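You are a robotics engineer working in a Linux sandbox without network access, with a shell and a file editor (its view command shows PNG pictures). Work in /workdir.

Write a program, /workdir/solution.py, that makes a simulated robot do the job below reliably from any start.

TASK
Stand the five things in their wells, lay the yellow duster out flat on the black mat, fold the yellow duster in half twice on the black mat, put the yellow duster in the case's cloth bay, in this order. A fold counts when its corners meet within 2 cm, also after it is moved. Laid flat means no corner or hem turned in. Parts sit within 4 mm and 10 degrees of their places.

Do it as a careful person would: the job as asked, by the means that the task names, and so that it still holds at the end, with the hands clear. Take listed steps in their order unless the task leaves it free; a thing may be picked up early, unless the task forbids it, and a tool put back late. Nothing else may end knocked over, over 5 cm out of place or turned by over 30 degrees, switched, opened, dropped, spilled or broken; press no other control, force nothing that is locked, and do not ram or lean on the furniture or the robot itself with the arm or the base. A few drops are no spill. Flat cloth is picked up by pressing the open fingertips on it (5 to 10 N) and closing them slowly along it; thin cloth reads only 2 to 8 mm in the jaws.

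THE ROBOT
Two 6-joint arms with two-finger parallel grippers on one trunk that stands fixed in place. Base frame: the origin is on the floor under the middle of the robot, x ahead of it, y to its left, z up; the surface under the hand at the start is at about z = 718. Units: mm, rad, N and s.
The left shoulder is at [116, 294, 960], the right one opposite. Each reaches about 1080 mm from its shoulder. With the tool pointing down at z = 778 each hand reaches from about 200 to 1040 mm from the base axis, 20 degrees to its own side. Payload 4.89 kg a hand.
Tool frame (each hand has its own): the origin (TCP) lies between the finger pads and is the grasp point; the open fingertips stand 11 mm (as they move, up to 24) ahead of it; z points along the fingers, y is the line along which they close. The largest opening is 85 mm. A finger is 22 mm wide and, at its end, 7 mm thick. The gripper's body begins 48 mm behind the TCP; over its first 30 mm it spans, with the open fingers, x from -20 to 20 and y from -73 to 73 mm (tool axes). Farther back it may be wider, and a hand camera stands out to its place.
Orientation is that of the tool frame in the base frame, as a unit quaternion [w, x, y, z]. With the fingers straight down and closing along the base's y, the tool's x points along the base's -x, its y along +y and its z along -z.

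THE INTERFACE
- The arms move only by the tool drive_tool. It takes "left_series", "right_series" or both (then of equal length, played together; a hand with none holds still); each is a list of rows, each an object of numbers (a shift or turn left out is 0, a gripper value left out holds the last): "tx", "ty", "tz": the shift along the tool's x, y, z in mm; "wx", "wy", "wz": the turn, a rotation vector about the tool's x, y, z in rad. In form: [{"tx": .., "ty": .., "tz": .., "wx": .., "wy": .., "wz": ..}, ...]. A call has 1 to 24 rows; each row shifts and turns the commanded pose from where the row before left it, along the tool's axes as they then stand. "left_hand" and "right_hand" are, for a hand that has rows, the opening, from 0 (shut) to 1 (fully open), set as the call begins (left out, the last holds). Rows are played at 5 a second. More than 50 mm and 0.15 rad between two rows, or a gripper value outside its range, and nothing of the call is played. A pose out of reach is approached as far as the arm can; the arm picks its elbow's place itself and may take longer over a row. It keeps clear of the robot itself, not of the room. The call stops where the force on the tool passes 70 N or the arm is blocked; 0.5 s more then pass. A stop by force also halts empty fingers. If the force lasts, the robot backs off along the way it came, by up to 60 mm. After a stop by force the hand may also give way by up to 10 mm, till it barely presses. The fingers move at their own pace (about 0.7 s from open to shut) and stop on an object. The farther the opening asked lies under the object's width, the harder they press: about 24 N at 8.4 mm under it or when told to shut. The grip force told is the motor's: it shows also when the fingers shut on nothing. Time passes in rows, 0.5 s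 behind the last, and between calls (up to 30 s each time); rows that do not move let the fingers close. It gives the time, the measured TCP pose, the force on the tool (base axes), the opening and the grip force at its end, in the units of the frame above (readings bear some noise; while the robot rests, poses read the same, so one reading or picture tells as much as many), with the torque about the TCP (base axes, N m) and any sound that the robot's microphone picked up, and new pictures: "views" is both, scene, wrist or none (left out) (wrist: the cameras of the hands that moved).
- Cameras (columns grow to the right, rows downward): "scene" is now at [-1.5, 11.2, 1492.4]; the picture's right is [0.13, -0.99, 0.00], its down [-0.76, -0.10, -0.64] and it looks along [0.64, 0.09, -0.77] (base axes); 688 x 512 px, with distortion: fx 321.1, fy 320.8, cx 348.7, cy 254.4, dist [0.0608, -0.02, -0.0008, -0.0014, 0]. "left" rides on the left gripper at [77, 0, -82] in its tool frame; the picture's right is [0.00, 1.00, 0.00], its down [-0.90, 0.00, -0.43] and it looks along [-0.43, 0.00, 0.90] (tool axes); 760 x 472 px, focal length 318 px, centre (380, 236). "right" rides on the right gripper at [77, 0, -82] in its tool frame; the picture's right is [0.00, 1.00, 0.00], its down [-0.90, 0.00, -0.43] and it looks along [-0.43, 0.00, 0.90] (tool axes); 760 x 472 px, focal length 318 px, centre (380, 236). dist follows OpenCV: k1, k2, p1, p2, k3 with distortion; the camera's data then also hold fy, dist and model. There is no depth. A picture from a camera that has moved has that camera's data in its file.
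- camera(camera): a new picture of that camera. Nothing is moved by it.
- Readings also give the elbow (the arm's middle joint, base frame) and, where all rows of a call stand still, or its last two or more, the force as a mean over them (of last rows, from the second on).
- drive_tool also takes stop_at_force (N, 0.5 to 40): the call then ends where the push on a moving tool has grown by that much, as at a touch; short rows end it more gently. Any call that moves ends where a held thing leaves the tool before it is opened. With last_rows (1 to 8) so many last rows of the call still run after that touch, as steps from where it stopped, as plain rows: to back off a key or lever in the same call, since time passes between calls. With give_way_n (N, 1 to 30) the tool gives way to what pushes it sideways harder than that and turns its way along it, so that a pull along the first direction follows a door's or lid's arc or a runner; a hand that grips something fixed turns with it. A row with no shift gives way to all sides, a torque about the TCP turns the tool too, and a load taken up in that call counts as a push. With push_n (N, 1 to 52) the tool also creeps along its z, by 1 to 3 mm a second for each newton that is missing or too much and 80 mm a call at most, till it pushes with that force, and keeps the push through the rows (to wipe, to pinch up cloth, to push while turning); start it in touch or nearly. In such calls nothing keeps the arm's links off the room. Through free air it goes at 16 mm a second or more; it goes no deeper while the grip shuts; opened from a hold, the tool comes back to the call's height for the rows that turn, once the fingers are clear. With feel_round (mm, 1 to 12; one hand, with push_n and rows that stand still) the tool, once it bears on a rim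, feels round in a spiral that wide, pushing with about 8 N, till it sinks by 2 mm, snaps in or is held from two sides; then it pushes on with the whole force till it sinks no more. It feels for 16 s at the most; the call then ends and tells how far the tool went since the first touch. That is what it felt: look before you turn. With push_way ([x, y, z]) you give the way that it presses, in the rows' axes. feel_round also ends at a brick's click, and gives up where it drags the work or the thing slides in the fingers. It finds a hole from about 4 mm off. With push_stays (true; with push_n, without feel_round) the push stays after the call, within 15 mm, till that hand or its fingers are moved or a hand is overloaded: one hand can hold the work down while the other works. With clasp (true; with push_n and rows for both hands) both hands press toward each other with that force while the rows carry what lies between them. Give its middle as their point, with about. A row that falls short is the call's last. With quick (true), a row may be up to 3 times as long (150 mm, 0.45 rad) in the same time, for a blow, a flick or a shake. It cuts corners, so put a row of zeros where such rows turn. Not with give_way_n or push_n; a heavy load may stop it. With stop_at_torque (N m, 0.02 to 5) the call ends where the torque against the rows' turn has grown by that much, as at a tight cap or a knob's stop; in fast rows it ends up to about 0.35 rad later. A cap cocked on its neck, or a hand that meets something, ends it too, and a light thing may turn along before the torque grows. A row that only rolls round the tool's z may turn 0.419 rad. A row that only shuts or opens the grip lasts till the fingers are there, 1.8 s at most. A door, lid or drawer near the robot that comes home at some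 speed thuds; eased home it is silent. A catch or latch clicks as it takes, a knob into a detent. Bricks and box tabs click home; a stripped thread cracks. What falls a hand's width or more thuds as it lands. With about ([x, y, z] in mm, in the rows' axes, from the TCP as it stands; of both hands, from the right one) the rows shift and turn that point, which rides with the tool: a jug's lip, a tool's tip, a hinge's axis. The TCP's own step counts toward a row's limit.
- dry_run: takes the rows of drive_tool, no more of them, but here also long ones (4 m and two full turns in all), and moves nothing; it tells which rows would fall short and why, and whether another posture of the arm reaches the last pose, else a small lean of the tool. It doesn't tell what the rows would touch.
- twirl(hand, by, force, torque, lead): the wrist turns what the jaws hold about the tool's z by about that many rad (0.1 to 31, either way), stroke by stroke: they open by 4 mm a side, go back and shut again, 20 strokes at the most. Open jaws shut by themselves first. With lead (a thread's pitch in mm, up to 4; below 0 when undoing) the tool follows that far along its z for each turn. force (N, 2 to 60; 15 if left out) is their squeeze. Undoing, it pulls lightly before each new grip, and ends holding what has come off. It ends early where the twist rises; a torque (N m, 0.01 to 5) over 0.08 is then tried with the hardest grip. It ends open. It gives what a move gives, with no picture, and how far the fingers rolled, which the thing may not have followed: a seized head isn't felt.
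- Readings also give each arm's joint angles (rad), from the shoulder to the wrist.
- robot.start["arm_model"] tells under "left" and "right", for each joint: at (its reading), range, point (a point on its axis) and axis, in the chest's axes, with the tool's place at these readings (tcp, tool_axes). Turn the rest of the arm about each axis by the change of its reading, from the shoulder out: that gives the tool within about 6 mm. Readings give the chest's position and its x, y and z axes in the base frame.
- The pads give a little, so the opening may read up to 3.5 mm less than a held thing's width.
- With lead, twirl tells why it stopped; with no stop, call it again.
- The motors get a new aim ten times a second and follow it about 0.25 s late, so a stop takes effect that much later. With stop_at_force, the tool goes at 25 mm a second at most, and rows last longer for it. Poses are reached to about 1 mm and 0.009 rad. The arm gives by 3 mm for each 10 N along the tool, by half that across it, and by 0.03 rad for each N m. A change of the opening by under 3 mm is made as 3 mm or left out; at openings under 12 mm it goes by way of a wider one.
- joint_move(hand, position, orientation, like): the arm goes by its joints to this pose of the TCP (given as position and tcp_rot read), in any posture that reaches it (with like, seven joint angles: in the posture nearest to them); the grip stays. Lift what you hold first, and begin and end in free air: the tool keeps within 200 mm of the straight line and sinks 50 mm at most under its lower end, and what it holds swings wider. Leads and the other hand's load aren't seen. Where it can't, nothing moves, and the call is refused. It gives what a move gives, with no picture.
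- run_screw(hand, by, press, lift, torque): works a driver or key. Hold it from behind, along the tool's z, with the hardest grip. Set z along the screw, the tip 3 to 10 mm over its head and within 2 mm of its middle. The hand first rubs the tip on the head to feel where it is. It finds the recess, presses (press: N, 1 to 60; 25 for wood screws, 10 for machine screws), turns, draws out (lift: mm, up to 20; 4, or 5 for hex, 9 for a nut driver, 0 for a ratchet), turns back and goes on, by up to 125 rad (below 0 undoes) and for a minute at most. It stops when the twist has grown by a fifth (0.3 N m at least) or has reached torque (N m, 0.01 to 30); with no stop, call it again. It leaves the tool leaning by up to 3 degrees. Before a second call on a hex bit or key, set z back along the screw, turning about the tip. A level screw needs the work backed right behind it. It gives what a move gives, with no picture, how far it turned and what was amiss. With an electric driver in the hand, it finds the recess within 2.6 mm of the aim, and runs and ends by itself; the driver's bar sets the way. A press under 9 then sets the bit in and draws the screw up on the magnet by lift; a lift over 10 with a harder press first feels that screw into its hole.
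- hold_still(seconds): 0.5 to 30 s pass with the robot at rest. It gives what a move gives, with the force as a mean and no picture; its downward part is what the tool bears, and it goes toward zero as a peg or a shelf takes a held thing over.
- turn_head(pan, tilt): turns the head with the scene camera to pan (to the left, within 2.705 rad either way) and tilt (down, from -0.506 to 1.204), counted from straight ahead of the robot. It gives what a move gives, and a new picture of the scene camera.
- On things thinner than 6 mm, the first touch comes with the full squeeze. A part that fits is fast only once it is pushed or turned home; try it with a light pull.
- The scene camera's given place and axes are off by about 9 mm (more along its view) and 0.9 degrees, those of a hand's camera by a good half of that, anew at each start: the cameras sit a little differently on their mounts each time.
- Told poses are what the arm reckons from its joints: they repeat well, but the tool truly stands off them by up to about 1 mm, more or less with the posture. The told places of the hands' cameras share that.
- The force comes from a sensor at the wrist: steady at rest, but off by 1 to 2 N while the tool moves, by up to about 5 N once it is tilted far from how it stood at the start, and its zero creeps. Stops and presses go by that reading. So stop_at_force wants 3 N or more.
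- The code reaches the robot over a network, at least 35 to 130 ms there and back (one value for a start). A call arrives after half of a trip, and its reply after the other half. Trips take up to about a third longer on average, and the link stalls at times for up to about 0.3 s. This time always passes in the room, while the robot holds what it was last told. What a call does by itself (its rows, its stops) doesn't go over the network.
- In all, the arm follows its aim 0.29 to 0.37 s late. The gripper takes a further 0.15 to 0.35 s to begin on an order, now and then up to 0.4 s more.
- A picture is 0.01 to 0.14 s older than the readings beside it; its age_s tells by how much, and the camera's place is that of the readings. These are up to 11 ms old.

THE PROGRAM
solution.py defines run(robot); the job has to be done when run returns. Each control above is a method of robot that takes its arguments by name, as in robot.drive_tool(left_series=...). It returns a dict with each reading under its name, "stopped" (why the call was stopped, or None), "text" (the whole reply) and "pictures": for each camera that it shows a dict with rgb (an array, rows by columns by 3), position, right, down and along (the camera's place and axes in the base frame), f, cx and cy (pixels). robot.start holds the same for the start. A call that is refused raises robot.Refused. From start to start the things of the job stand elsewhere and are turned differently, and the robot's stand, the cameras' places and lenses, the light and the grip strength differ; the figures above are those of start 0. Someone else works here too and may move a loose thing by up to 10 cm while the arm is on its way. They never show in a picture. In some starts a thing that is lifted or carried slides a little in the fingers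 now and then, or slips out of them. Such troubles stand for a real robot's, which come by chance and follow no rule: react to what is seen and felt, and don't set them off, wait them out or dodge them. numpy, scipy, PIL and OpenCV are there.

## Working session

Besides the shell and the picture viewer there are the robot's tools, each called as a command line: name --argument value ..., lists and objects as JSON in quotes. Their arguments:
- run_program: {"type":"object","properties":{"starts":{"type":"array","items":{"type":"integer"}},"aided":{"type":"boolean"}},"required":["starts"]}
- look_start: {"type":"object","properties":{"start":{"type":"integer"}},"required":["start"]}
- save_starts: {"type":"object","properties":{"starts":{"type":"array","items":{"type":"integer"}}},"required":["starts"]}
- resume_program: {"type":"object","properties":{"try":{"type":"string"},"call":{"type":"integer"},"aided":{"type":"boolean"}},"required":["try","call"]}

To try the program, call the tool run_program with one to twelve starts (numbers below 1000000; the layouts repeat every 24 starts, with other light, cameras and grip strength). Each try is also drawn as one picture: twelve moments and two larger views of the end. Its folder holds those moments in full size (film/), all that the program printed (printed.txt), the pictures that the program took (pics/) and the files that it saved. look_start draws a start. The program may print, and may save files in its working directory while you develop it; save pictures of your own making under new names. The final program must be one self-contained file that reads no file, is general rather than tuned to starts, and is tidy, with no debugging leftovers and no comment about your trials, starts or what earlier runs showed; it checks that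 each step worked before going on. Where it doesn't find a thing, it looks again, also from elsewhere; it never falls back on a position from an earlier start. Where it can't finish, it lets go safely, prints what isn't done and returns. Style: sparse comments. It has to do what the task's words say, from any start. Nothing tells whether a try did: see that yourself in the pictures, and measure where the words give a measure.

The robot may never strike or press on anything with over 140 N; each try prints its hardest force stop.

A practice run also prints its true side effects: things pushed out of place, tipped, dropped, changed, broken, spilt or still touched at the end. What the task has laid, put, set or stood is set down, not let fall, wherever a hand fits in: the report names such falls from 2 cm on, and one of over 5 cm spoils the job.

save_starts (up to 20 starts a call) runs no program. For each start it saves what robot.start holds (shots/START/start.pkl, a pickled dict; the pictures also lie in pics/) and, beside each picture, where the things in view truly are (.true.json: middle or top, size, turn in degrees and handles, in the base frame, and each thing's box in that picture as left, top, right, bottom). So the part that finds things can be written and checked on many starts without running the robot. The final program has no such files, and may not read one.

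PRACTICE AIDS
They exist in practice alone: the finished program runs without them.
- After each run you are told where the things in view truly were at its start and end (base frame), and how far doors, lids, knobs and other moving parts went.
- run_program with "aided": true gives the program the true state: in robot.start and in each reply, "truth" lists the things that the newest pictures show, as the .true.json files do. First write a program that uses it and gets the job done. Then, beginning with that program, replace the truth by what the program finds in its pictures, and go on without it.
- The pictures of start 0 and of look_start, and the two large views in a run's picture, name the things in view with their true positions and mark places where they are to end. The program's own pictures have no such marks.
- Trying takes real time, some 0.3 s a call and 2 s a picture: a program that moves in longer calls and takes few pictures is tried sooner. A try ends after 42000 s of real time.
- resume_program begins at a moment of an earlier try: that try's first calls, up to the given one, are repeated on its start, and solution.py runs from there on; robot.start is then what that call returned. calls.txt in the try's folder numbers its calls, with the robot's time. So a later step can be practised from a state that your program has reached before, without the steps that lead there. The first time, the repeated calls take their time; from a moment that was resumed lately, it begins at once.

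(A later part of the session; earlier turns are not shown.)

```bash
cd /workdir && cat src/b_view.py src/c_space.py src/e_cloth.py
```

```text
# ---------------------------------------------------------------- pictures

class View:
    """One picture. mount is the camera's small shift and turn from its told place; tool is its hand's pose."""

    def __init__(self, picture, mount=np.zeros(6), tool=None, opening=85.0):
        self.rgb = np.asarray(picture["rgb"])
        self.told_place = np.array(picture["position"], float)
        self.told_axes = np.column_stack([picture["right"], picture["down"], picture["along"]])
        self.focal = np.array([picture["f"], picture.get("fy", picture["f"])])
        self.centre = np.array([picture["cx"], picture["cy"]]) - 0.5
        self.dist = picture.get("dist")
        self.tool, self.opening = tool, opening
        self.smooth = cv2.GaussianBlur(self.rgb.astype(np.float32), (0, 0), 0.8)
        self.grey = self.smooth.mean(axis=2)
        self.remount(mount)

    def remount(self, mount):
        self.mount = mount
        self.place = self.told_place + self.told_axes @ mount[:3]
        self.axes = self.told_axes @ turn(mount[3:])
        self.__dict__.pop("clear", None)

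    def clear(self):
        """The part of the picture that the hand doesn't hide."""
        clear = np.pad(np.ones(np.array(self.grey.shape) - 4, bool), 2)
        half, tip = self.opening / 2, tip_reach(self.opening)
        sections = [(12, half - 0.5, half + 8.5, tip + 0.5), (12, half - 0.5, half + 14, tip - 8),
                    (12, half - 0.5, half + 18, tip - 36), (20, half - 1, half + 34, tip - 50), (20, 0, 75, -75)]
        for (first, second), side in itertools.product(zip(sections, sections[1:]), (-1, 1) if self.tool else ()):
            corners = [(x, side * y, z) for w, *ys, z in (first, second) for x in (-w, w) for y in ys]
            clear &= ~self.shadow(self.tool[0] + corners @ self.tool[1].T)
        if self.tool:
            clear[int(self.project(self.tool[0] + self.tool[1] @ [38, 0, -61])[1]):] = False
        return clear

    def shadow(self, points):
        """The part of the picture that a convex body with these corners covers."""
        mask = np.zeros(self.grey.shape, np.uint8)
        cv2.fillConvexPoly(mask, cv2.convexHull(np.int32(np.clip(self.project(points), -3e3, 3e3).round())), 1)
        return mask > 0

    def project(self, points):
        local = (np.asarray(points) - self.place) @ self.axes
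        flat = local[..., :2] / np.maximum(local[..., 2:], 1e-3)
        if self.dist is not None:
            k1, k2, p1, p2, k3 = self.dist
            x, y = np.clip(flat[..., 0], -9, 9), np.clip(flat[..., 1], -9, 9)
            r2 = np.minimum(x * x + y * y, 2.0)
            gain = 1 + r2 * (k1 + r2 * (k2 + r2 * k3))
            flat = np.stack([x * gain + 2 * p1 * x * y + p2 * (r2 + 2 * x * x),
                             y * gain + 2 * p2 * x * y + p1 * (r2 + 2 * y * y)], axis=-1)
        return flat * self.focal + self.centre

    def scale(self, point):
        """Pixels per mm at a point."""
        return self.focal[0] / max((point - self.place) @ self.axes[:, 2], 60)

    def rays(self, pixels):
        flat = (np.asarray(pixels, float) - self.centre) / self.focal
        return np.concatenate([flat, np.ones_like(flat[..., :1])], axis=-1) @ self.axes.T

    def on_level(self, pixels, z):
        rays = self.rays(pixels)
        return self.place + rays * (z - self.place[2]) / np.minimum(rays[..., 2:], -1e-3)

    def sample(self, image, points):
        """Values of an image of this view at points of the room; 0 outside the picture."""
        pixels = np.clip(self.project(points), -9, 9999).astype(np.float32)
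        grid = pixels.reshape(-1, pixels.shape[-2], 2)
        values = cv2.remap(np.asarray(image, np.float32), grid, None, cv2.INTER_LINEAR)
        return values.reshape(pixels.shape[:-1] + image.shape[2:])


class Frame:
    """A level frame on the table."""

    def __init__(self, origin, yaw):
        self.origin, self.yaw = np.asarray(origin, float), yaw
        self.axes = turn(UP * yaw)

    def to_room(self, local):
        return self.origin + np.asarray(local, float) @ self.axes.T

    def to_local(self, points):
        return (np.asarray(points) - self.origin) @ self.axes

    def grid(self, xs, ys, z=0.0):
        x, y = np.meshgrid(xs, ys)
        return self.to_room(np.stack([x, y, np.full(x.shape, z)], axis=-1))


def find_edges(view, points, outward, along, reach, usable, image=None, least=3.0):
    """Looks along each outward direction for a dark-to-light edge. Gives pixels, their normals and which were found."""
    image = view.grey if image is None else image
    pixels = view.project(points)
    ahead = view.project(points + outward) - pixels
    tangents = view.project(points + along) - pixels
    normals = tangents[:, ::-1] * [1, -1] / np.maximum(length(tangents), 1e-9)[:, None]
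    normals *= np.sign(np.sum(normals * ahead, axis=1))[:, None]
    steps = np.arange(-reach - 1, reach + 1.01, 0.25)
    lines = np.clip(pixels[:, None] + steps[:, None] * normals[:, None], -9, 9999).astype(np.float32)
    profile = cv2.remap(image, lines, None, cv2.INTER_CUBIC)
    slope = ndimage.gaussian_filter1d(profile, 2.5, axis=1, order=1, mode="nearest") * 4
    best = slope.argmax(axis=1)
    seen = cv2.remap(usable.astype(np.uint8), lines, None, cv2.INTER_NEAREST).all(axis=1)
    found = seen & (slope.max(axis=1) > least) & (np.abs(steps[best]) < reach)
    return pixels + steps[best][:, None] * normals, normals, found


# ---------------------------------------------------------------- the bench

# Sizes in the bench frame: origin on the table under the cloth bay's middle, x toward the mat, y toward the back.
MAT, MAT_HALF = np.array([365.6, -31.6, 0.0]), 210.0
BOARD_TOP, BAY_FLOOR, WELL_FLOOR, FOAM_TOP = 12.0, 17.0, 24.0, 42.5
RIM, RIM_HALF = (-68.5, 0.2, 44.5, (374.4, 223.3)), 0.9
TABLE = (-604, 588, -278, 620, -60, 0)
BOARD = (-280, 140, -239, 121, 0, BOARD_TOP)
CASE = (-258, 121, -115, 115, 0, BAY_FLOOR)
BAY = (-113, 113, -109, 109)
WALLS = [(-258, -113, -115, 115, 0, 44), (113, 121, -115, 115, 0, 44),
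         (-113, 113, -115, -109, 0, 44), (-113, 113, 109, 115, 0, 44)]
KEEP_OUT = [(270, 480, 335, 620, 0, 1500), (-1200, -215, -1200, -298, -60, 48), (-1200, -330, -1200, -300, 0, 110)]
WELLS = {"tin": (-215.4, -12.3, 52.8), "tuner": (-184.3, -78.1, 43.1, 25.1), "slide": (-144.6, -12.1, 24.9),
         "oil": (-147.8, 64.9, 29.7), "cleaner": (-217.8, 64.7, 38.8)}


def inside(points, box, grow=0.0):
    x, y = points[..., 0], points[..., 1]
    return (x > box[0] - grow) & (x < box[1] + grow) & (y > box[2] - grow) & (y < box[3] + grow)


def on_mat(points, grow=0.0):
    return np.abs(points - MAT)[..., :2].max(axis=-1) < MAT_HALF + grow


def tip_reach(opening):
    """How far the fingertips stand ahead of the TCP."""
    return np.sqrt(57.15 ** 2 - (opening / 2 - 5) ** 2) - 33


def hand_balls(opening):
    """The hand as balls (x, y, z, radius) in the tool frame."""
    half, tip = opening / 2, tip_reach(opening)
    finger = [(x, half + 3.7, tip - back, 3.7) for x in (-8, 0, 8) for back in (3, 11, 19, 27)]
    finger += [(x, y, z, r) for x in (-7, 7) for y, z, r in (
        (half + 8, tip - 38, 8), (half + 18, tip - 56, 13), (half * 0.6 + 38, -50 - half / 2, 13), (52, -85, 17),
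        (15, -68, 15))]
    finger = np.array(finger)
    return np.vstack([finger, finger * [1, -1, 1, 1], [(0, 0, z, 43) for z in (-110, -150, -195, -242)],
                      [(80, 0, -93, 31), (50, 0, -110, 22)]])


def placed(balls, p, rot):
    return np.column_stack([p + balls[:, :3] @ rot.T, balls[:, 3]])


def arm_balls(chain, q):
    _, _, points, axes = chain.forward(q)
    elbow = points[2] + axes[2] * 131
    links = [(points[0], points[1], 3, 62), (points[1], elbow, 9, 54), (elbow, points[2], 3, 57),
             (points[2], points[3], 9, 42), (points[3] - axes[3] * 20, points[4], 5, 44),
             (points[4] - axes[4] * 10, points[4] + axes[4] * 110, 4, 44)]
    return np.vstack([np.column_stack([np.linspace(a, b, n), np.full(n, r)]) for a, b, n, r in links])


def gap_between(these, those):
    return (length(these[:, None, :3] - those[:, :3]) - these[:, 3:] - those[:, 3]).min()


class Obstacles:
    """Boxes and cylinders, each given as (middle, axes, half sizes, whether round)."""

    def __init__(self, solids):
        self.middles, self.axes, self.halves, self.round = (np.array(part) for part in zip(*solids))

    def gap(self, balls):
        local = np.abs((balls[None, :, :3] - self.middles[:, None]) @ self.axes)
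        local[self.round, :, 0] = length(local[self.round, :, :2])
        local[self.round, :, 1] = -1e3
        beyond = local - self.halves[:, None]
        return (length(np.maximum(beyond, 0)) + np.minimum(beyond.max(axis=2), 0) - balls[:, 3]).min()


def block(frame, box):
    low, high = np.array(box[::2], float), np.array(box[1::2], float)
    return frame.to_room((low + high) / 2), frame.axes, (high - low) / 2, False


def sketch(points, slant, level):
    """Rough colours of the bench, seen along slant at points that lie at the given level."""
    table, foam = (points + slant / slant[2] * (z - level) for z in (0, FOAM_TOP))
    colours = np.empty(points.shape, np.float32)
    colours[:] = 180, 175, 170
    colours[on_mat(table)] = 85, 75, 72
    colours[inside(table, BOARD)] = 170, 125, 95
    colours[inside(foam, CASE) | inside((foam + 2 * table) / 3, CASE)] = 120, 50, 50
    colours[inside(foam, CASE, -6)] = 135, 120, 122
    colours[inside(foam, BAY)] = 90, 82, 80
    for x, y, *size in WELLS.values():
        offset = np.abs(foam[..., :2] - [x, y]) / np.array(size) * 2
        colours[(length(offset) if len(size) == 1 else offset.max(axis=-1)) < 1] = 50
    return colours


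def match_sketch(view, guess, middle, half, level, span, yaws, step):
    """Slides and turns a part of the sketch over a picture. Gives the best likeness and its bench frame."""
    ticks = np.arange(-int(np.hypot(*half) / step), int(np.hypot(*half) / step) + 1) * step
    field = np.arange(-int(span / step) - len(ticks) // 2, int(span / step) + len(ticks) // 2 + 1) * step
    ground = Frame(guess.to_room([*middle, 0]), 0.0)
    points = ground.grid(field, field, level)
    seen = view.sample(view.clear, points) > 0.5
    picture = np.clip(view.sample(view.smooth, points), 50, 180)
    picture[~seen] = picture[seen].mean(axis=0) if seen.any() else 0
    best = (0.0, guess)
    for yaw in guess.yaw + yaws:
        local = Frame([*middle, 0], -yaw).grid(ticks, ticks)
        used = np.all(np.abs(local[..., :2] - middle) < half, axis=-1) & ~on_mat(local, -70)
        pattern = sketch(local, (view.place - guess.origin) @ turn(UP * yaw), level)
        pattern = (pattern - pattern[used].mean(axis=0)) * used[..., None]
        weights = used.astype(np.float32)
        spread = cv2.matchTemplate((picture ** 2).sum(axis=2), weights, cv2.TM_CCORR) - sum(
            cv2.matchTemplate(c, weights, cv2.TM_CCORR) ** 2 for c in cv2.split(picture)) / used.sum()
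        likeness = cv2.matchTemplate(picture, pattern, cv2.TM_CCORR) / np.sqrt(
            np.maximum(spread, 100 * used.sum()) * (pattern ** 2).sum())
        _, score, _, spot = cv2.minMaxLoc(likeness)
        if score > best[0]:
            centre = ground.to_room([*field[np.array(spot) + len(ticks) // 2], 0])
            best = (score, Frame(centre - turn(UP * yaw) @ [*middle, 0], yaw))
    return best


def box_outline(x, y, z, size, count):
    along = np.linspace(-0.38, 0.38, count)[:, None]
    sides = [np.array(side) for side in ((1, 0, 0), (-1, 0, 0), (0, 1, 0), (0, -1, 0))]
    return (np.vstack([[x, y, z] + (s / 2 + along * np.cross(UP, s)) * [*size, 0] for s in sides]),
            np.repeat(sides, count, axis=0))


def well_rims(names):
    rims = []
    ring = np.array([heading(a) for a in np.linspace(0, 2 * np.pi, 32, endpoint=False)])
    for x, y, *size in (WELLS[name] for name in names):
        rims.append(([x, y, FOAM_TOP] + ring * size[0] / 2, ring) if len(size) == 1
                    else box_outline(x, y, FOAM_TOP, size, 8))
    return [np.vstack(part) for part in zip(*rims)]


def finger_edges(view):
    """Points, outward directions and tangents of the outline of the open finger pads."""
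    edges = [((11, y, 7.5), (0, 0, 1), (0, 1, 0)) for y in np.linspace(44.5, 47.8, 6)]
    edges += [((-11, 42.9, z), (0, -1, 0), (0, 0, 1)) for z in np.linspace(-20, 5, 12)]
    edges += [((11, 49.1, z), (0, 1, 0), (0, 0, 1)) for z in np.linspace(2, 6, 4)]
    points, outward, along = np.vstack([edges, np.multiply(edges, [1, -1, 1])]).transpose(1, 0, 2) @ view.tool[1].T
    return points + view.tool[0], outward, along


def spot_fingers(view, steady):
    """Points on the pads' outline, and the pixels at which they stand out most from the background."""
    points, outward, _ = finger_edges(view)
    ticks = np.arange(-16, 16.1, 1.25)
    shifts = np.array(list(itertools.product(ticks, ticks, ticks * 1.4))) @ view.axes.T
    outer, inner = (view.sample(steady, points + outward * side + shifts[:, None]) for side in (1.2, -1.2))
    return points, view.project(points + shifts[np.minimum(outer - inner, 40).sum(axis=1).argmax()])


def calibrate(sightings, bench, fixed=False):
    """Fits a camera's mount, and the bench frame unless it is fixed, to the edges of wells, mat and fingers.

    sightings pairs each view with where the bench roughly seems to be in it, and the middle of what it shows.
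    """
    scale = np.array([1, 1, 1, 1e-3, 1e-3, 1e-3])
    marks, outward = (np.vstack(part) for part in zip(well_rims(WELLS), box_outline(*MAT, [2 * MAT_HALF] * 2, 14)))
    views = [view for view, _, _ in sightings]
    steady = np.mean([np.minimum(view.grey, 140) for view in views], axis=0)

    def applied(x):
        for view in views:
            view.remount(x[:6] * scale)
        return bench if fixed else Frame(bench.origin + x[6:9], bench.yaw + x[9] * 1e-3)

    def rough_errors(x):
        frame = applied(x)
        errors = [view.project(frame.to_room(points)) - pixels for view, points, pixels in rough]
        return np.append(np.vstack(errors + [views[0].project(pad_points) - pad_pixels]), x * ([0.2] * 6 + [0.01] * 4))

    def edge_errors(x):
        points = applied(x).to_room(marks)
        return np.concatenate([np.sum((view.project(points if own is None else own) - pixels) * normals, axis=1)[found]
                               for view, own, pixels, normals, found in edges] + [x / 20])

    x = np.zeros(10)
    applied(x)
    rough = [(view, points, view.project(seeming.to_room(points))) for view, seeming, middle in sightings
             for points in [box_outline(*middle, (200, 200), 2)[0]]]
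    pad_points, pad_pixels = spot_fingers(views[0], steady)
    x = optimize.least_squares(rough_errors, x, loss="soft_l1", f_scale=2).x
    for reach in (7, 4, 2):
        frame = applied(x)
        sides = outward @ frame.axes.T
        edges = [(view, None, *find_edges(view, frame.to_room(marks), sides, np.cross(UP, sides), reach, view.clear))
                 for view in views]
        edges += [(view, pads[0], *find_edges(view, *pads, reach, steady >= 0, steady, 8))
                  for view in views for pads in [finger_edges(view)]]
        fit = optimize.least_squares(edge_errors, x, loss="soft_l1" if reach > 4 else "cauchy", f_scale=reach / 4)
        x = fit.x
    if np.sum(np.abs(fit.fun) < 1) < 30 * len(views):
        raise Trouble("the pictures of the bench don't agree")
    return x[:6] * scale, applied(x)


def fit_case(case, sights, wells, reaches, with_rim=True):
    """Shifts and turns the case's frame onto the edges of empty wells and of its red rim.

    sights pairs each view with its usable part. Also gives the share of the edges that fit.
    """
    def varied(x):
        return Frame(pivot + [x[0], x[1], 0] + turn(UP * x[2] / 300) @ (case.origin - pivot), case.yaw + x[2] / 300)

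    def errors(x):
        return np.concatenate([np.sum((view.project(varied(x).to_room(local)) - pixels) * normals, axis=1)[found]
                               for view, local, pixels, normals, found in edges] + [x * [0.3, 0.3, stiffness]])

    def marks(view):
        if wells:
            yield *well_rims(wells), view.grey
        if with_rim:
            points, outward = box_outline(*RIM, 30)
            outward = outward * np.sign(np.sum((points - case.to_local(view.place)) * outward, axis=1))[:, None]
            logs = np.log(view.smooth + 12)
            yield points + outward * RIM_HALF, outward, 100 * (logs[..., 1] - logs[..., 0])

    pivot, stiffness = (case.origin, 0.3) if with_rim else (case.to_room(well_rims(wells)[0].mean(axis=0)), 10)
    x = np.zeros(3)
    for reach in reaches:
        frame = varied(x)
        edges = [(view, local, *find_edges(view, frame.to_room(local), sides, np.cross(UP, sides),
                                           max(2, reach * view.scale(pivot)), usable, image))
                 for view, usable in sights for local, outward, image in marks(view)
                 for sides in [outward @ frame.axes.T]]
        fit = optimize.least_squares(errors, x, loss="soft_l1" if reach > 3 else "cauchy", f_scale=max(0.7, reach / 4))
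        x = fit.x
    return varied(x), np.sum(np.abs(fit.fun) < 1.5) / (len(fit.fun) + 10)


def settle_on_mat(view, bench):
    """Corrects the small error of one picture's pose by the mat's border."""
    marks, outward = box_outline(*MAT, [2 * MAT_HALF] * 2, 30)
    marks, outward = bench.to_room(marks), outward @ bench.axes.T

    def errors(x):
        view.remount(mount + x * [1, 1, 1, 3e-3, 3e-3, 3e-3])
        return np.append(np.sum((view.project(marks) - pixels) * normals, axis=1)[found], x * 0.5)

    x, clear, mount = np.zeros(6), view.clear, view.mount
    for reach in (5, 2):
        pixels, normals, found = find_edges(view, marks, outward, np.cross(UP, outward), reach, clear, least=10)
        x = optimize.least_squares(errors, x, loss="soft_l1", f_scale=0.5).x
        errors(x)


# ---------------------------------------------------------------- the duster's outline

SIDE = 315.0
# A pinch leaves a crease, which would curl a corner if it were any nearer to it.
MARGIN = 30


def fit_line(points):
    """Middle, direction from first to last, and largest miss of a line through points."""
    middle = points.mean(axis=0)
    along = np.linalg.svd(points - middle, full_matrices=False)[2][0]
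    along = along * np.sign(along @ (points[-1] - points[0]))
    return middle, along, length(np.cross(points - middle, along)).max()


def crossing(a, u, b, v):
    return a + u * np.cross(b - a, v)[2] / max(np.cross(u, v)[2], 0.05)


def cloth_depth(view, points, white, least):
    """How far points of a millimetre grid lie inside the duster's shape in a picture; NaN where it shows nothing."""
    colours = view.sample(view.smooth, points) * (white.mean() / white)
    blobs, _ = ndimage.label(ndimage.binary_opening(yellowness(colours) > least, np.ones((3, 3))))
    core = (np.bincount(blobs.ravel()) > 6000)[blobs] & (blobs > 0)
    strength = colours[..., :2].min(axis=-1) - colours[..., 2]
    mask = core & (strength > ndimage.maximum_filter(strength, 9) / 2)
    mask = ndimage.binary_fill_holes(mask | ndimage.binary_erosion(core, iterations=3))
    depth = np.where(mask, ndimage.distance_transform_edt(mask) - 0.5, 0.5 - ndimage.distance_transform_edt(~mask))
    return np.where(ndimage.binary_erosion(view.sample(view.clear, points) > 0.5, iterations=7), depth, np.nan)


Hold = collections.namedtuple("Hold", "index along clean after_corner before_corner")


class Spread:
    """The duster as it lies: its outline in the bench frame, anticlockwise with a point each millimetre.

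    Pictures from several sides agree on the outline only where it lies low; raised tells how far they differ.
    relief is a map of how fast the shading changes, which it does at every fold.
    """

    def __init__(self, views, bench, white, level=3.0):
        self.low = np.array([-200, TABLE[2] + 6])
        points = bench.grid(np.arange(self.low[0], TABLE[1] - 6), np.arange(self.low[1], 330), level)
        least = np.where(inside(bench.to_local(points), BOARD, 10), 0.28, 0.15)
        for view in views:
            settle_on_mat(view, bench)
        depths = np.reshape([cloth_depth(view, points, white, least) for view in views], (-1, *least.shape))
        mask = np.nansum(depths.clip(-30, 10), axis=0) > 0
        if mask.sum() < 6000:
            raise Trouble("the duster is not to be seen")
        shades = [ndimage.gaussian_gradient_magnitude(np.log(view.sample(view.smooth[..., 1], points) + 10), 2.0)
                  for view in views]
        self.relief = 100 * np.sum(shades, axis=0, where=depths > 8) / np.sum(depths > 8, axis=0).clip(1)
        contour = max(cv2.findContours(np.uint8(mask), cv2.RETR_EXTERNAL, cv2.CHAIN_APPROX_NONE)[0], key=len)
        ring = ndimage.gaussian_filter1d(contour[::-1, 0].astype(float), 1.0, axis=0, mode="wrap")
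        way = np.cumsum(length(ring - np.roll(ring, 1, axis=0)))
        ring = np.column_stack([np.interp(np.arange(way[-1]), way, c, period=way[-1]) for c in ring.T])
        on_ring = depths[:, ring[:, 1].round().astype(int), ring[:, 0].round().astype(int)]
        seen = (np.isfinite(on_ring).sum(axis=0) > 1) & inside(ring + self.low, TABLE, -9)
        self.raised = np.where(seen, np.fmax.reduce(on_ring) - np.fmin.reduce(on_ring), 10)
        self.ring = np.pad(ring + self.low, ((0, 0), (0, 1)))
        filled = np.argwhere(cv2.fillPoly(np.zeros(mask.shape, np.uint8), [contour], 1))
        self.share = len(filled) / SIDE ** 2
        self.middle = np.append(filled.mean(axis=0)[::-1] + self.low, 0)

    def stretch(self, first, count, way=1):
        return self.ring[(first + way * np.arange(count)) % len(self.ring)]

    def corners(self):
        """Outline points that stand out, each with how much it looks like one of the cloth's own corners."""
        ahead, behind = (np.roll(self.ring, k, axis=0) - self.ring for k in (-12, 12))
        bend = np.arctan2(np.cross(-behind, ahead)[:, 2], np.sum(-behind * ahead, axis=1))
        found = {}
        for i in np.flatnonzero((bend > 0.6) & (bend == ndimage.maximum_filter1d(bend, 25, mode="wrap"))):
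            (a, u, miss_a), (b, v, miss_b) = (fit_line(self.stretch(i + 5 * way, 22, way)) for way in (1, -1))
            tip = crossing(a, u, b, v)
            found[i] = (ramp(abs(u @ v), 0.5, 0.22) * ramp(length(self.ring - tip).min(), 5, 2.5)
                        * ramp(max(miss_a, miss_b), 2.0, 0.9) * ramp(np.roll(self.raised, 20 - i)[:41].mean(), 7, 3))
        return found

    def features(self, i):
        middle, along, miss = fit_line(self.stretch(i - 12, 25))
        patch = Frame(middle, bearing(along)).grid(np.arange(-14, 15, 2), np.arange(10, 41, 2))[..., :2] - self.low
        return along, miss, np.roll(self.raised, 10 - i)[:21].mean(), ndimage.map_coordinates(
            self.relief, patch.T[::-1], order=0).mean()

    def holds(self):
        """Places to pinch the outline; clean tells how much each looks like a single layer at a hem."""
        size, corners = len(self.ring), self.corners()
        own = np.array(list(corners.values())) > 0.5
        for i in range(0, size, 4):
            offsets = wrap(np.array(list(corners)) - i, size)
            if np.all(np.abs(offsets) >= MARGIN):
                along, miss, raised, relief = self.features(i)
                clean = ramp(miss, 3.5, 1.2) * ramp(raised, 6, 1.5) * ramp(relief, 2.2, 0.45)
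                yield Hold(i, along, clean, *(np.any(np.abs(offsets[own] - side * MARGIN) < 4) for side in (-1, 1)))

    def choices(self):
        """Pairs of holds on one hem, and single holds paired with themselves, each with its promise."""
        for first, last in itertools.product(list(self.holds()), repeat=2):
            count = (last.index - first.index) % len(self.ring)
            worth = 50 * first.after_corner + 50 * last.before_corner
            if count == 0:
                yield (30 + worth / 2) * first.clean + length(self.ring[first.index] - self.middle) / 20, first, last
            elif 96 <= count <= SIDE - 2 * MARGIN + 8 and first.clean * last.clean > 0.1:
                points = self.stretch(first.index, count)
                chord = unit(points[-1] - points[0])
                bow = length(np.cross(points - points[0], chord)).max() / count
                raised = np.mean(np.roll(self.raised, -first.index)[:count] > 4)
                straight = ramp(min(chord @ first.along, chord @ last.along), 0.85, 0.97) * ramp(bow, 0.12, 0.03)
                yield (count + worth) * first.clean * last.clean * straight * (1 - raised / 2), first, last

    def square(self):
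        """Corners of the four straight sides that fit the outline best, and how far the outline strays from them."""
        box = np.pad(cv2.boxPoints(cv2.minAreaRect(np.float32(self.ring[:, :2]))), ((0, 0), (0, 1))).astype(float)
        ends = np.sort([length(self.ring - corner).argmin() for corner in box])
        counts = (np.roll(ends, -1) - ends) % len(self.ring)
        if counts.min() < 60:
            return box, np.inf
        lines = [fit_line(self.stretch(i + 8, count - 16)) for i, count in zip(ends, counts)]
        corners = np.array([crossing(*lines[k][:2], lines[k - 1][0], -lines[k - 1][1]) for k in range(4)])
        return corners, max([miss for _, _, miss in lines] + [length(self.ring - corner).min() for corner in corners])

    def folds(self):
        """How many times the duster is neatly halved: 0 if it lies flat, None if it is in disorder."""
        corners, stray = self.square()
        sides = np.sort(length(corners - np.roll(corners, 1, axis=0)))
        if stray < 9 and self.share > 0.965:
            return 0
        if stray < 11 and np.abs(sides - [160, 160, 318, 318]).max() < 10:
            return 1
        if stray < 11 and np.abs(sides - 161).max() < 10:
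            return 2
        return None
```

```bash
cd /workdir && cat src/f_job.py src/x_common.py src/x_trace.py src/x_all.py dev/b.sh dev/mock.py dev/ct.sh
```

```text
# ---------------------------------------------------------------- moving and looking

OVERVIEWS = [((-70, -160, 30), 400, np.pi / 2), ((-20, -180, 30), 340, np.pi / 2 + 0.65, 0.15),
             ((-160, -170, 30), 340, np.pi / 2 - 0.7, 0.15)]


class Worker(Body):
    """The robot at the bench: finds it, looks about and moves clear of what stands there."""

    def __init__(self, robot):
        super().__init__(robot)
        self.mount = {hand: np.zeros(6) for hand in HANDS}
        self.bench = self.case = self.home = self.white = self.hand = self.idle = None
        self.things = {}

    def look(self, camera):
        picture = self.robot.camera(camera=camera)["pictures"][camera]
        if camera == "scene":
            return View(picture)
        return View(picture, self.mount[camera], self.pose(camera), self.width(camera))

    def obstacles(self, things=None, case=None):
        solids = [block(self.bench, box) for box in [TABLE, BOARD] + KEEP_OUT]
        solids += [block(case or self.case or self.bench, box) for box in [CASE] + WALLS]
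        return Obstacles(solids + [thing.solid() for thing in (self.things.values() if things is None else things)])

    def clearance(self, points, grow=0.0):
        """How high points are over the table, the board or the case."""
        on_bench, on_case = self.bench.to_local(points), self.case.to_local(points)
        level = np.where(inside(on_bench, TABLE), 0.0, -200.0)
        level[inside(on_bench, BOARD, grow)] = BOARD_TOP
        for box in [CASE] + WALLS:
            level[inside(on_case, box, grow)] = box[5]
        return on_bench[..., 2] - level

    def balls(self, hand, p, rot, q, local):
        return np.vstack([placed(local, p, rot), arm_balls(self.chain[hand], q)])

    def ways(self, hand, start, goal):
        """Ways between two poses on which no joint passes its end, the low and straight ones first."""
        chain = self.chain[hand]
        for bend, rise, straight in itertools.product((0, 80, 170), (None, 0, 40, 90, 160, 240), (True, False)):
            level = max(start[0][2], goal[0][2]) + (rise or 0)
            ends = [start, goal] if rise is None else [(at_height(p, level), rot) for p, rot in (start, goal)]
            first, last = (chain.solve(*end, margin=-0.05) for end in ends)
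            if first is None or last is None:
                continue
            count = int(max(np.abs(last - first).max() / 0.12, (length(ends[1][0] - ends[0][0]) + bend) / 35)) + 2
            way = []
            for share in np.linspace(0, 1, count)[1:-1]:
                p, rot = chain.forward(first + (last - first) * share)[:2]
                p = ends[0][0] + (ends[1][0] - ends[0][0]) * share if straight else p
                way.append((p + unit(at_height(chain.base - p, 0)) * bend * np.sin(np.pi * share), rot))
            yield [ends[0], *way, ends[1], goal]

    def travel(self, hand, p, rot, grip=None, load=None, **options):
        """Goes to a pose through free air. load gives balls for what the hand carries."""
        chain, other = self.chain[hand], HANDS[hand == "left"]
        local = np.vstack([hand_balls(self.width(hand)), hand_balls(self.width(hand) if grip is None else grip)]
                          + ([] if load is None else [load]))
        obstacles = self.obstacles()
        idle = self.balls(other, *self.pose(other), self.joints(other), hand_balls(self.width(other)))

        def gap(pose):
            q = chain.solve(*pose, margin=-0.05)
            if q is None:
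                return -np.inf
            balls = self.balls(hand, *pose, q, local)
            return min(obstacles.gap(balls), gap_between(balls, idle) - 20)

        if gap(self.pose(hand)) == -np.inf:
            self.move(hand, self.pose(hand)[0] + unit(chain.base + UP * 100 - self.pose(hand)[0]) * 40)
        start = self.pose(hand)
        ends, gaps = np.array([start[0], p]), np.array([max(gap(start), -40), max(gap((p, rot)), 0)])
        for margin in (20, 6):
            for way in self.ways(hand, start, (p, rot)):
                if all(gap(pose) > min(margin, *(gaps - 2 + length(ends - pose[0]) * np.where(gaps < 0, 0.7, 0.1)))
                       for pose in way):
                    way = [b for a, b in zip([start] + way, way)
                           if length(a[0] - b[0]) > 0.05 or not np.allclose(a[1], b[1], atol=1e-3)] or way[-1:]
                    return self.follow({hand: way}, grip=None if grip is None else {hand: grip}, **options)
        raise Trouble(f"there is no free way for the {hand} hand")

    def vantage(self, hand, target, distance, yaw, lean=0.0):
        """A pose within reach, as near as may be to the one asked, from which the hand's camera sees the target."""
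        chain, obstacles = self.chain[hand], self.obstacles()
        outward = unit(at_height(target - chain.base, 0))
        for farther, tip in itertools.product((0, 50, 110), np.arange(0, 0.9, 0.08)):
            rot = turn(np.cross(outward, UP) * tip) @ facing(yaw, lean)
            p = target - rot @ (LENS + unit([-0.36, 0, 0.93]) * (distance + farther))
            q = chain.solve(p, rot, margin=0.25)
            if q is not None and obstacles.gap(self.balls(hand, p, rot, q, hand_balls(85))) > 25:
                return p, rot
        return None

    def look_from(self, hand, target, distance, yaw, lean=0.0):
        """Pictures of a place on the bench: one, or none where the hand can't get there."""
        pose = self.vantage(hand, self.bench.to_room(target), distance, self.bench.yaw + yaw, lean)
        with contextlib.suppress(Trouble):
            if pose and not self.travel(hand, *pose, grip=85):
                self.jaws({hand: 85})
                return [self.look(hand)]
        return []

    def rest(self, hand):
        """A pose that keeps a hand out of the way."""
        def room(pose):
            return min(obstacles.gap(self.balls(hand, *pose, chain.solve(*pose), hand_balls(85))), 20)

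        chain, obstacles = self.chain[hand], self.obstacles()
        return max(((np.array([x, np.sign(chain.base[1]) * y, 1080]), facing(0.0))
                    for x, y in ((480, 560), (380, 300), (360, 200), (380, 100))), key=room)

    def park(self, hand):
        self.travel(hand, *self.rest(hand))

    def find_bench(self):
        view = View(self.robot.start["pictures"]["scene"])
        guess = Frame([750, 0, 721], 0.0)
        for pan in (0.0, -0.5, 0.5, None):
            score, self.bench = match_sketch(view, guess, (130, -20), (465, 245), 0, 600,
                                             np.radians(np.arange(0, 360, 4)), 12)
            if score > 0.52:
                self.bench = match_sketch(view, self.bench, (130, -20), (465, 245), 0, 20,
                                          np.radians(np.arange(-4, 4.1)), 4)[1]
                return
            if pan is not None:
                self.reading = self.robot.turn_head(pan=pan, tilt=0.87)
                view = self.look("scene")
        raise Trouble("the case and the mat are not to be seen")

    def survey(self):
        """Finds the bench exactly, and with it how the working hand's camera sits. Returns the pictures taken."""
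        self.find_bench()
        wells = self.bench.to_room([-180, 0, 0])
        self.hand, self.idle = sorted(HANDS, key=lambda h: length(wells - self.chain[h].base))
        self.park(self.idle)
        sightings = []
        for place in [OVERVIEWS[0], (MAT, 430, np.pi / 2), OVERVIEWS[1], ((-185, -5, 43), 200, 2.4), OVERVIEWS[2]]:
            middle, half = (MAT, (235, 235)) if place[0] is MAT else ((-110, 0, FOAM_TOP), (175, 140))
            for view in self.look_from(self.hand, *place):
                score, seeming = match_sketch(view, self.bench, middle[:2], half, middle[2], 40 if sightings else 80,
                                              np.radians(np.arange(-4, 4.1)), 2.5)
                if score > 0.4:
                    self.bench = self.bench if sightings else seeming
                    sightings.append((view, seeming, middle))
        if len(sightings) < 3:
            raise Trouble("the case is not to be seen from close by")
        self.mount[self.hand], self.bench = calibrate(sightings, self.bench)
        self.case = self.bench
        views = [view for view, _, _ in sightings]
        table = self.bench.grid(np.arange(-250, 100, 10), np.arange(190, 260, 10))
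        self.white = np.median(np.vstack([v.sample(v.smooth, table)[v.sample(v.clear, table) > 0.5] for v in views]), 0)
        return views

import pickle,time
class X:
    def __init__(s,robot):
        if 'arm_model' not in robot.start: print('no model');robot.start['arm_model']=pickle.load(open('/workdir/shots/0/start.pkl','rb'))['arm_model']
        s.robot=robot;s.b=Body(robot);s.T0=time.time();s.T={}
    def say(s,tag):
        r=s.b.reading
        print(tag,r['time_s'],round(time.time()-s.T0),*[(r[h+'_position'],r[h+'_force'],r[h+'_width']) for h in HANDS],(r['stopped'] or '')[:90])
    def look(s,c):
        r=s.robot.camera(camera=c)
        for t in r['truth']: s.T[t['name']]=t
        d=[t for t in r['truth'] if t['name']=='yellow duster']
        if d: print('   ',d[0]['own_corners'],d[0]['lies_open'],d[0]['top_z'],{k:v for k,v in d[0].items() if k not in('own_corners','lies_open','top_z','name','centre','corners','box')});return np.array(d[0]['own_corners'])
    def frame(s):
        m=s.T["case's cloth bay"];a=np.radians(m['yaw']);s.ex=heading(a);s.ey=heading(a+np.pi/2);s.z=m['top'][2]-17
        s.bay=at_height(m['top'],s.z);s.mat=s.bay+365*s.ex-32*s.ey
    def M(s,x,y,z=0): return s.mat+x*s.ex+y*s.ey+z*UP
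    def pinch(s,h,p,R,w=40,n=6):
        b=s.b
        b.move(h,at_height(p,s.z+70),R,grip=w)
        b.move(h,at_height(p,s.z+34),R)
        b.move(h,at_height(p,s.z+10),R,stop_at_force=4)
        b.jaws({h:0},rows=6,push_n=n);s.say('pinch '+h)
        b.move(h,at_height(p,s.z+32),R)
    def pinch2(s,T,w=40,n=6):
        b=s.b
        for hh,kw in ((70,dict(grip={h:w for h in T})),(33,{})):
            b.follow({h:[(at_height(p,s.z+hh),R)] for h,(p,R) in T.items()},**kw)
        b.follow({h:[(at_height(p,s.z+26),R)] for h,(p,R) in T.items()})
        b.jaws({h:w for h in T},rows=3,push_n=n);s.say('press')
        b.jaws({h:0 for h in T},rows=5,push_n=n);s.say('pinch')
    def over(s):
        b=s.b
        b.follow({'left':[(np.array([500,400,1000.]),facing(0))],'right':[(s.M(45,0,400),facing(bearing(-s.ex)))]})
        return s.look('right')
    def L(s,c='right',tag=''):
        import io,contextlib
        with contextlib.redirect_stdout(io.StringIO()): C=s.look(c)
        if not hasattr(s,'mat'): s.frame()
        if C is None: return
        d=s.T['yellow duster']
        print(tag,((C-s.mat)@np.c_[s.ex,s.ey,UP]).round().astype(int).tolist(),d['lies_open'],d['top_z']-s.z,[(((s.b.pose(h)[0]-s.mat)@np.c_[s.ex,s.ey,UP]).round().astype(int).tolist(),s.b.width(h)) for h in HANDS],(s.b.reading['stopped'] or '')[:150])
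        return C
    def say(s,t): pass
    def carry(s,off,R,pts,**kw):
        return s.b.follow({h:[(p+off[h],R[h]) for p in pts] for h in off},**kw)


import pickle,time,traceback
NAMES={'cleaner':'gloss cleaner bottle','oil':'string oil bottle','tuner':'pocket tuner','tin':'fret paste tin','slide':'brass slide'}
def r1(v): return np.round(np.asarray(v,float),1).tolist()
def r0(v): return np.round(np.asarray(v,float)).astype(int).tolist()
class Rec:
    def __init__(s,r): s.r=r;s.log=[];s.T={};s.bal=[];s.n=0;s.f=open('trace.txt','w');s.t0=time.time()
    def __getattr__(s,k): return getattr(s.r,k)
    def say(s,*a): print(s.n,'t%.0f/%.0f'%(s.w.reading['time_s'],time.time()-s.t0),*a,file=s.f,flush=True)
    def camera(s,**k):
        r=s.r.camera(**k);s.n+=1;s.log.append({**s.w.reading,**r,'n':s.n})
        for t in r.get('truth',[]): s.T[t['name']]=t
        return r
    def drive_tool(s,**k):
        r=s.r.drive_tool(**k);s.n+=1
        if r['stopped'] or 'feel_round' in k: s.say('   STOP',('feel ' if 'feel_round' in k else '')+(r['stopped'] or 'none')[11:70],r1(np.subtract(r['left_position'],s.w.reading['left_position'])),r['left_force'],r['right_force'])
        elif 'short' in r['text']: s.say('   SHORT',[l for l in r['text'].split('\n') if 'short' in l][0][:250])
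        return r
    def save(s):
        w=s.w;pickle.dump(dict(log=s.log,mount=w.mount,bench=(w.bench.origin,w.bench.yaw),white=w.white,hand=w.hand,start={k:v for k,v in s.r.start.items()}),open('log2.pkl','wb'))
def trace(w,name,after):
    f=getattr(w,name)
    def g(*a,**k):
        try: r=f(*a,**k)
        except Trouble as e: w.robot.say('TROUBLE in',name,e);raise
        after(r,*a);return r
    setattr(w,name,g)
def trace_pack(w):
    R=w.robot
    def err(t): return r1((t.middle-R.T[NAMES[t.name]]['centre'])@w.bench.axes) if NAMES[t.name] in R.T else ''
    trace(w,'well_in',lambda r,*a:R.say('well',r1(w.bench.to_local(r.middle)[:2]-WELLS[r.name][:2]),r1(np.degrees(w.case.yaw-w.bench.yaw))))
    trace(w,'find',lambda r,v,n,*a:R.say('found',n,round(r[0],2),*(r0(w.bench.to_local(r[1].middle)),'tilt',r0(np.degrees(np.arccos(min(1,r[1].axes[2,2])))),'err',err(r[1]),r[1].sunk) if r[1] else ()))
    trace(w,'pick',lambda r,n,pose,o,wd:R.say('picked',n,'lean',r0(np.degrees(np.arccos(-pose[1][2,2]))),'open',o,w.width(w.hand),'held',r1(r.middle),r1(np.degrees(r.axes[:2,2]))))
    trace(w,'in_hand',lambda r,*a:R.say('in_hand',r1(r[0].middle),r1(np.degrees(r[0].axes[:2,2])),'err',err(r[0].moved(*r[1].tool)),R.T.get(NAMES[r[0].name],{}).get('tilt')))
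    trace(w,'lower',lambda r,pose,*a:R.say('lowered',r,r1((w.pose(w.hand)[0]-pose[0])@w.bench.axes),w.force(w.hand)))
def mis(C):
    D=length(C[:,None]-C);return r1([min(max(D[0,1],D[2,3]),max(D[0,3],D[1,2])),D.max()])
def trace_cloth(w):
    R=w.robot;R.k=0;w.chosen=None
    def seen(S,*a):
        d=R.T.get('yellow duster');R.k+=1
        for r in R.log: r.setdefault('k',R.k)
        R.say('cloth',R.k,S.folds(),'area %.3f stray %.1f'%(S.share,S.square()[1]),r0(length(S.square()[0]-np.roll(S.square()[0],1,0))),d and (r0(w.bench.to_local(d['own_corners'])-MAT),d['lies_open'],r0(d['top_z']-w.bench.origin[2]),mis(np.array(d['own_corners']))))
    for r in R.log: r['k']=0
    trace(w,'see_cloth',seen)
    def pinched(r,P,*a): R.say('pinch',[(h[0],r0(w.bench.to_local(w.pose(h)[0])-MAT),w.width(h)) for h in P])
    trace(w,'pinch',pinched)
    def gathered(r,F,*a): [R.say('carry bal',h,*['%.1f@%.1f'%b[1:3] for b in R.bal if b[0]==h[0]]) for h in F];R.bal.clear()
    trace(w,'gather',gathered)
    trace(w,'aimed',lambda r,P:R.say('carry aimed',[r0((r[h][-1][0]-P[h][-1][0])@w.bench.axes)[:2] for h in P],'yellow duster' in R.T and r0(w.bench.to_local(R.T['yellow duster']['own_corners'])-MAT)))
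    for n in('send',): trace(w,n,lambda *a:0)
    trace(w,'shake_out',lambda r,*a:R.say('draw',*r));[trace(w,n,lambda r,S,*a,n=n:R.say('fold',n,*a)) for n in('fold','fold_again','stow')]
    trace(w,'carry',lambda r,P,*a:R.say('carry',[(h[0],r0(w.bench.to_local(w.pose(h)[0])-MAT),r0(max(np.degrees(np.arccos(min(1,-q[2,2]))) for p,q in P[h]))) for h in P]))
def boot(robot,run):
    D=pickle.load(open('/workdir/runs/%s/log2.pkl'%run,'rb'))
    robot.start.setdefault('arm_model',D['start']['arm_model'])
    R=Rec(robot);w=R.w=Folder(R);w.mount=D['mount'];w.bench=w.case=Frame(*D['bench']);w.white=D['white'];w.hand=D['hand'];w.idle=HANDS[w.hand=='left']
    return R,w
def tc(w): return w.bench.to_local(w.robot.T['yellow duster']['own_corners'])*[1,1,0]
_run,_Folder=run,Folder
def run(robot):
    global Folder
    R=Rec(robot);w=R.w=_Folder(R);trace_pack(w);Folder=lambda r:w
    fs=w.fold_and_stow
    def f(): trace_cloth(w);fs()
    w.fold_and_stow=f
    try: _run(R)
    except Exception: print(traceback.format_exc()[-400:])
    R.say('end');R.save()
#!/bin/bash
cd /workdir; cat src/[a-w]_*.py > solution.py; [ $# -gt 0 ] && cat src/x_trace.py >> solution.py; for x in "$@"; do cat src/x_$x.py >> solution.py; done; python -m py_compile solution.py
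import sys,pickle,os,shutil,runpy,numpy as np
from scipy.spatial.transform import Rotation as Ro
D=pickle.load(open('/workdir/runs/%s/log2.pkl'%sys.argv[1],'rb'));n=int(sys.argv[2]);L=[r for r in D['log'] if r['n']<=n][-3:]
keep={f:open(f,'rb').read() if os.path.exists(f) else None for f in('/workdir/dev/which','/workdir/dev/shots.pkl')}
os.makedirs('/tmp/mock',exist_ok=True);os.chdir('/tmp/mock');G=runpy.run_path('/workdir/solution.py')
class M:
    class Refused(Exception): pass
    def __init__(s): s.start=s.r=dict(L[-1]);s.k=0;s.c={h:G['Chain'](D['start']['arm_model'][h],np.array(D['start']['chest position'])) for h in('left','right')}
    def camera(s,camera): s.k+=1;l=L[(s.k-1)%3];return {**s.r,'pictures':{camera:list(l['pictures'].values())[0]}}
    def drive_tool(s,**k):
        r=s.r=dict(s.r,stopped=None,text='')
        for h in('left','right'):
            w,x,y,z=r[h+'_tcp_rot'];R=Ro.from_quat([x,y,z,w]);p=np.array(r[h+'_position'])
            for row in k.get(h+'_series',[]): p=p+R.apply([row.get(a,0) for a in('tx','ty','tz')]);R=R*Ro.from_rotvec([row.get(a,0) for a in('wx','wy','wz')])
            x,y,z,w=R.as_quat();r[h+'_tcp_rot']=[w,x,y,z];r[h+'_position']=p.tolist();q=s.c[h].solve(p,R.as_matrix(),-.1);assert q is not None,(h,p);r[h+'_joint angles']=np.insert(q,2,0).tolist()
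            if h+'_hand' in k: r[h+'_width']=max(k[h+'_hand']*85,float(os.environ.get('W',4.4)))
        return r
try: G['run'](M())
finally:
    for f,b in keep.items(): open(f,'wb').write(b) if b is not None else os.path.exists(f) and os.remove(f)
#!/bin/bash
cd /workdir; for d in runs/$1; do echo; echo -n "${d#runs/}: "; python - $d <<'PY'
import sys,re,ast
on=False;last=''
for l in open(sys.argv[1]+'/trace.txt'):
    p=l.split(None,2)[2].strip();o=''
    if p.startswith('cloth'):
        on=True;m=re.match(r'cloth (\d+) (\S+) area (\S+) stray (\S+) (\[.*?\]) (.*)',p);T=ast.literal_eval(m[6]) or (0,0,0,(0,0));a=float(m[3])
        neat=m[2]!='None' or float(m[4])<14 or prev=='fold' if 'prev' in dir() else False
        o=' #%s:%d'%(m[1],a*100)+(('F%s s%.0f'%(m[2][0],float(m[4]))+(' t%s'%T[2] if a>.8 else ' M%.0f'%T[3][a<.4])) if neat else '')
    elif p.startswith('pinch'): o=' <'+','.join(str(x[2]) for x in ast.literal_eval(p[6:]))+'>'
    elif p.startswith('draw'): o={'90':'N','180':'W','-90':'S','0':'E'}[p.split()[1]];o=o.lower() if p.split()[2]=='-1' else o
    elif p.startswith('fold'): o=p.split()[1].upper().replace('FOLD_','')
    elif p.startswith('end'): o=' end '+l.split()[1]
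    elif on and not p.startswith('carry'):
        if 'TROUBLE in send' in p and 'send' in last: break
        last+=p;o=' {%s %s}'%(l.split()[0],p[:70])
    prev=p.split()[0];print(o,end='')
PY
done
```

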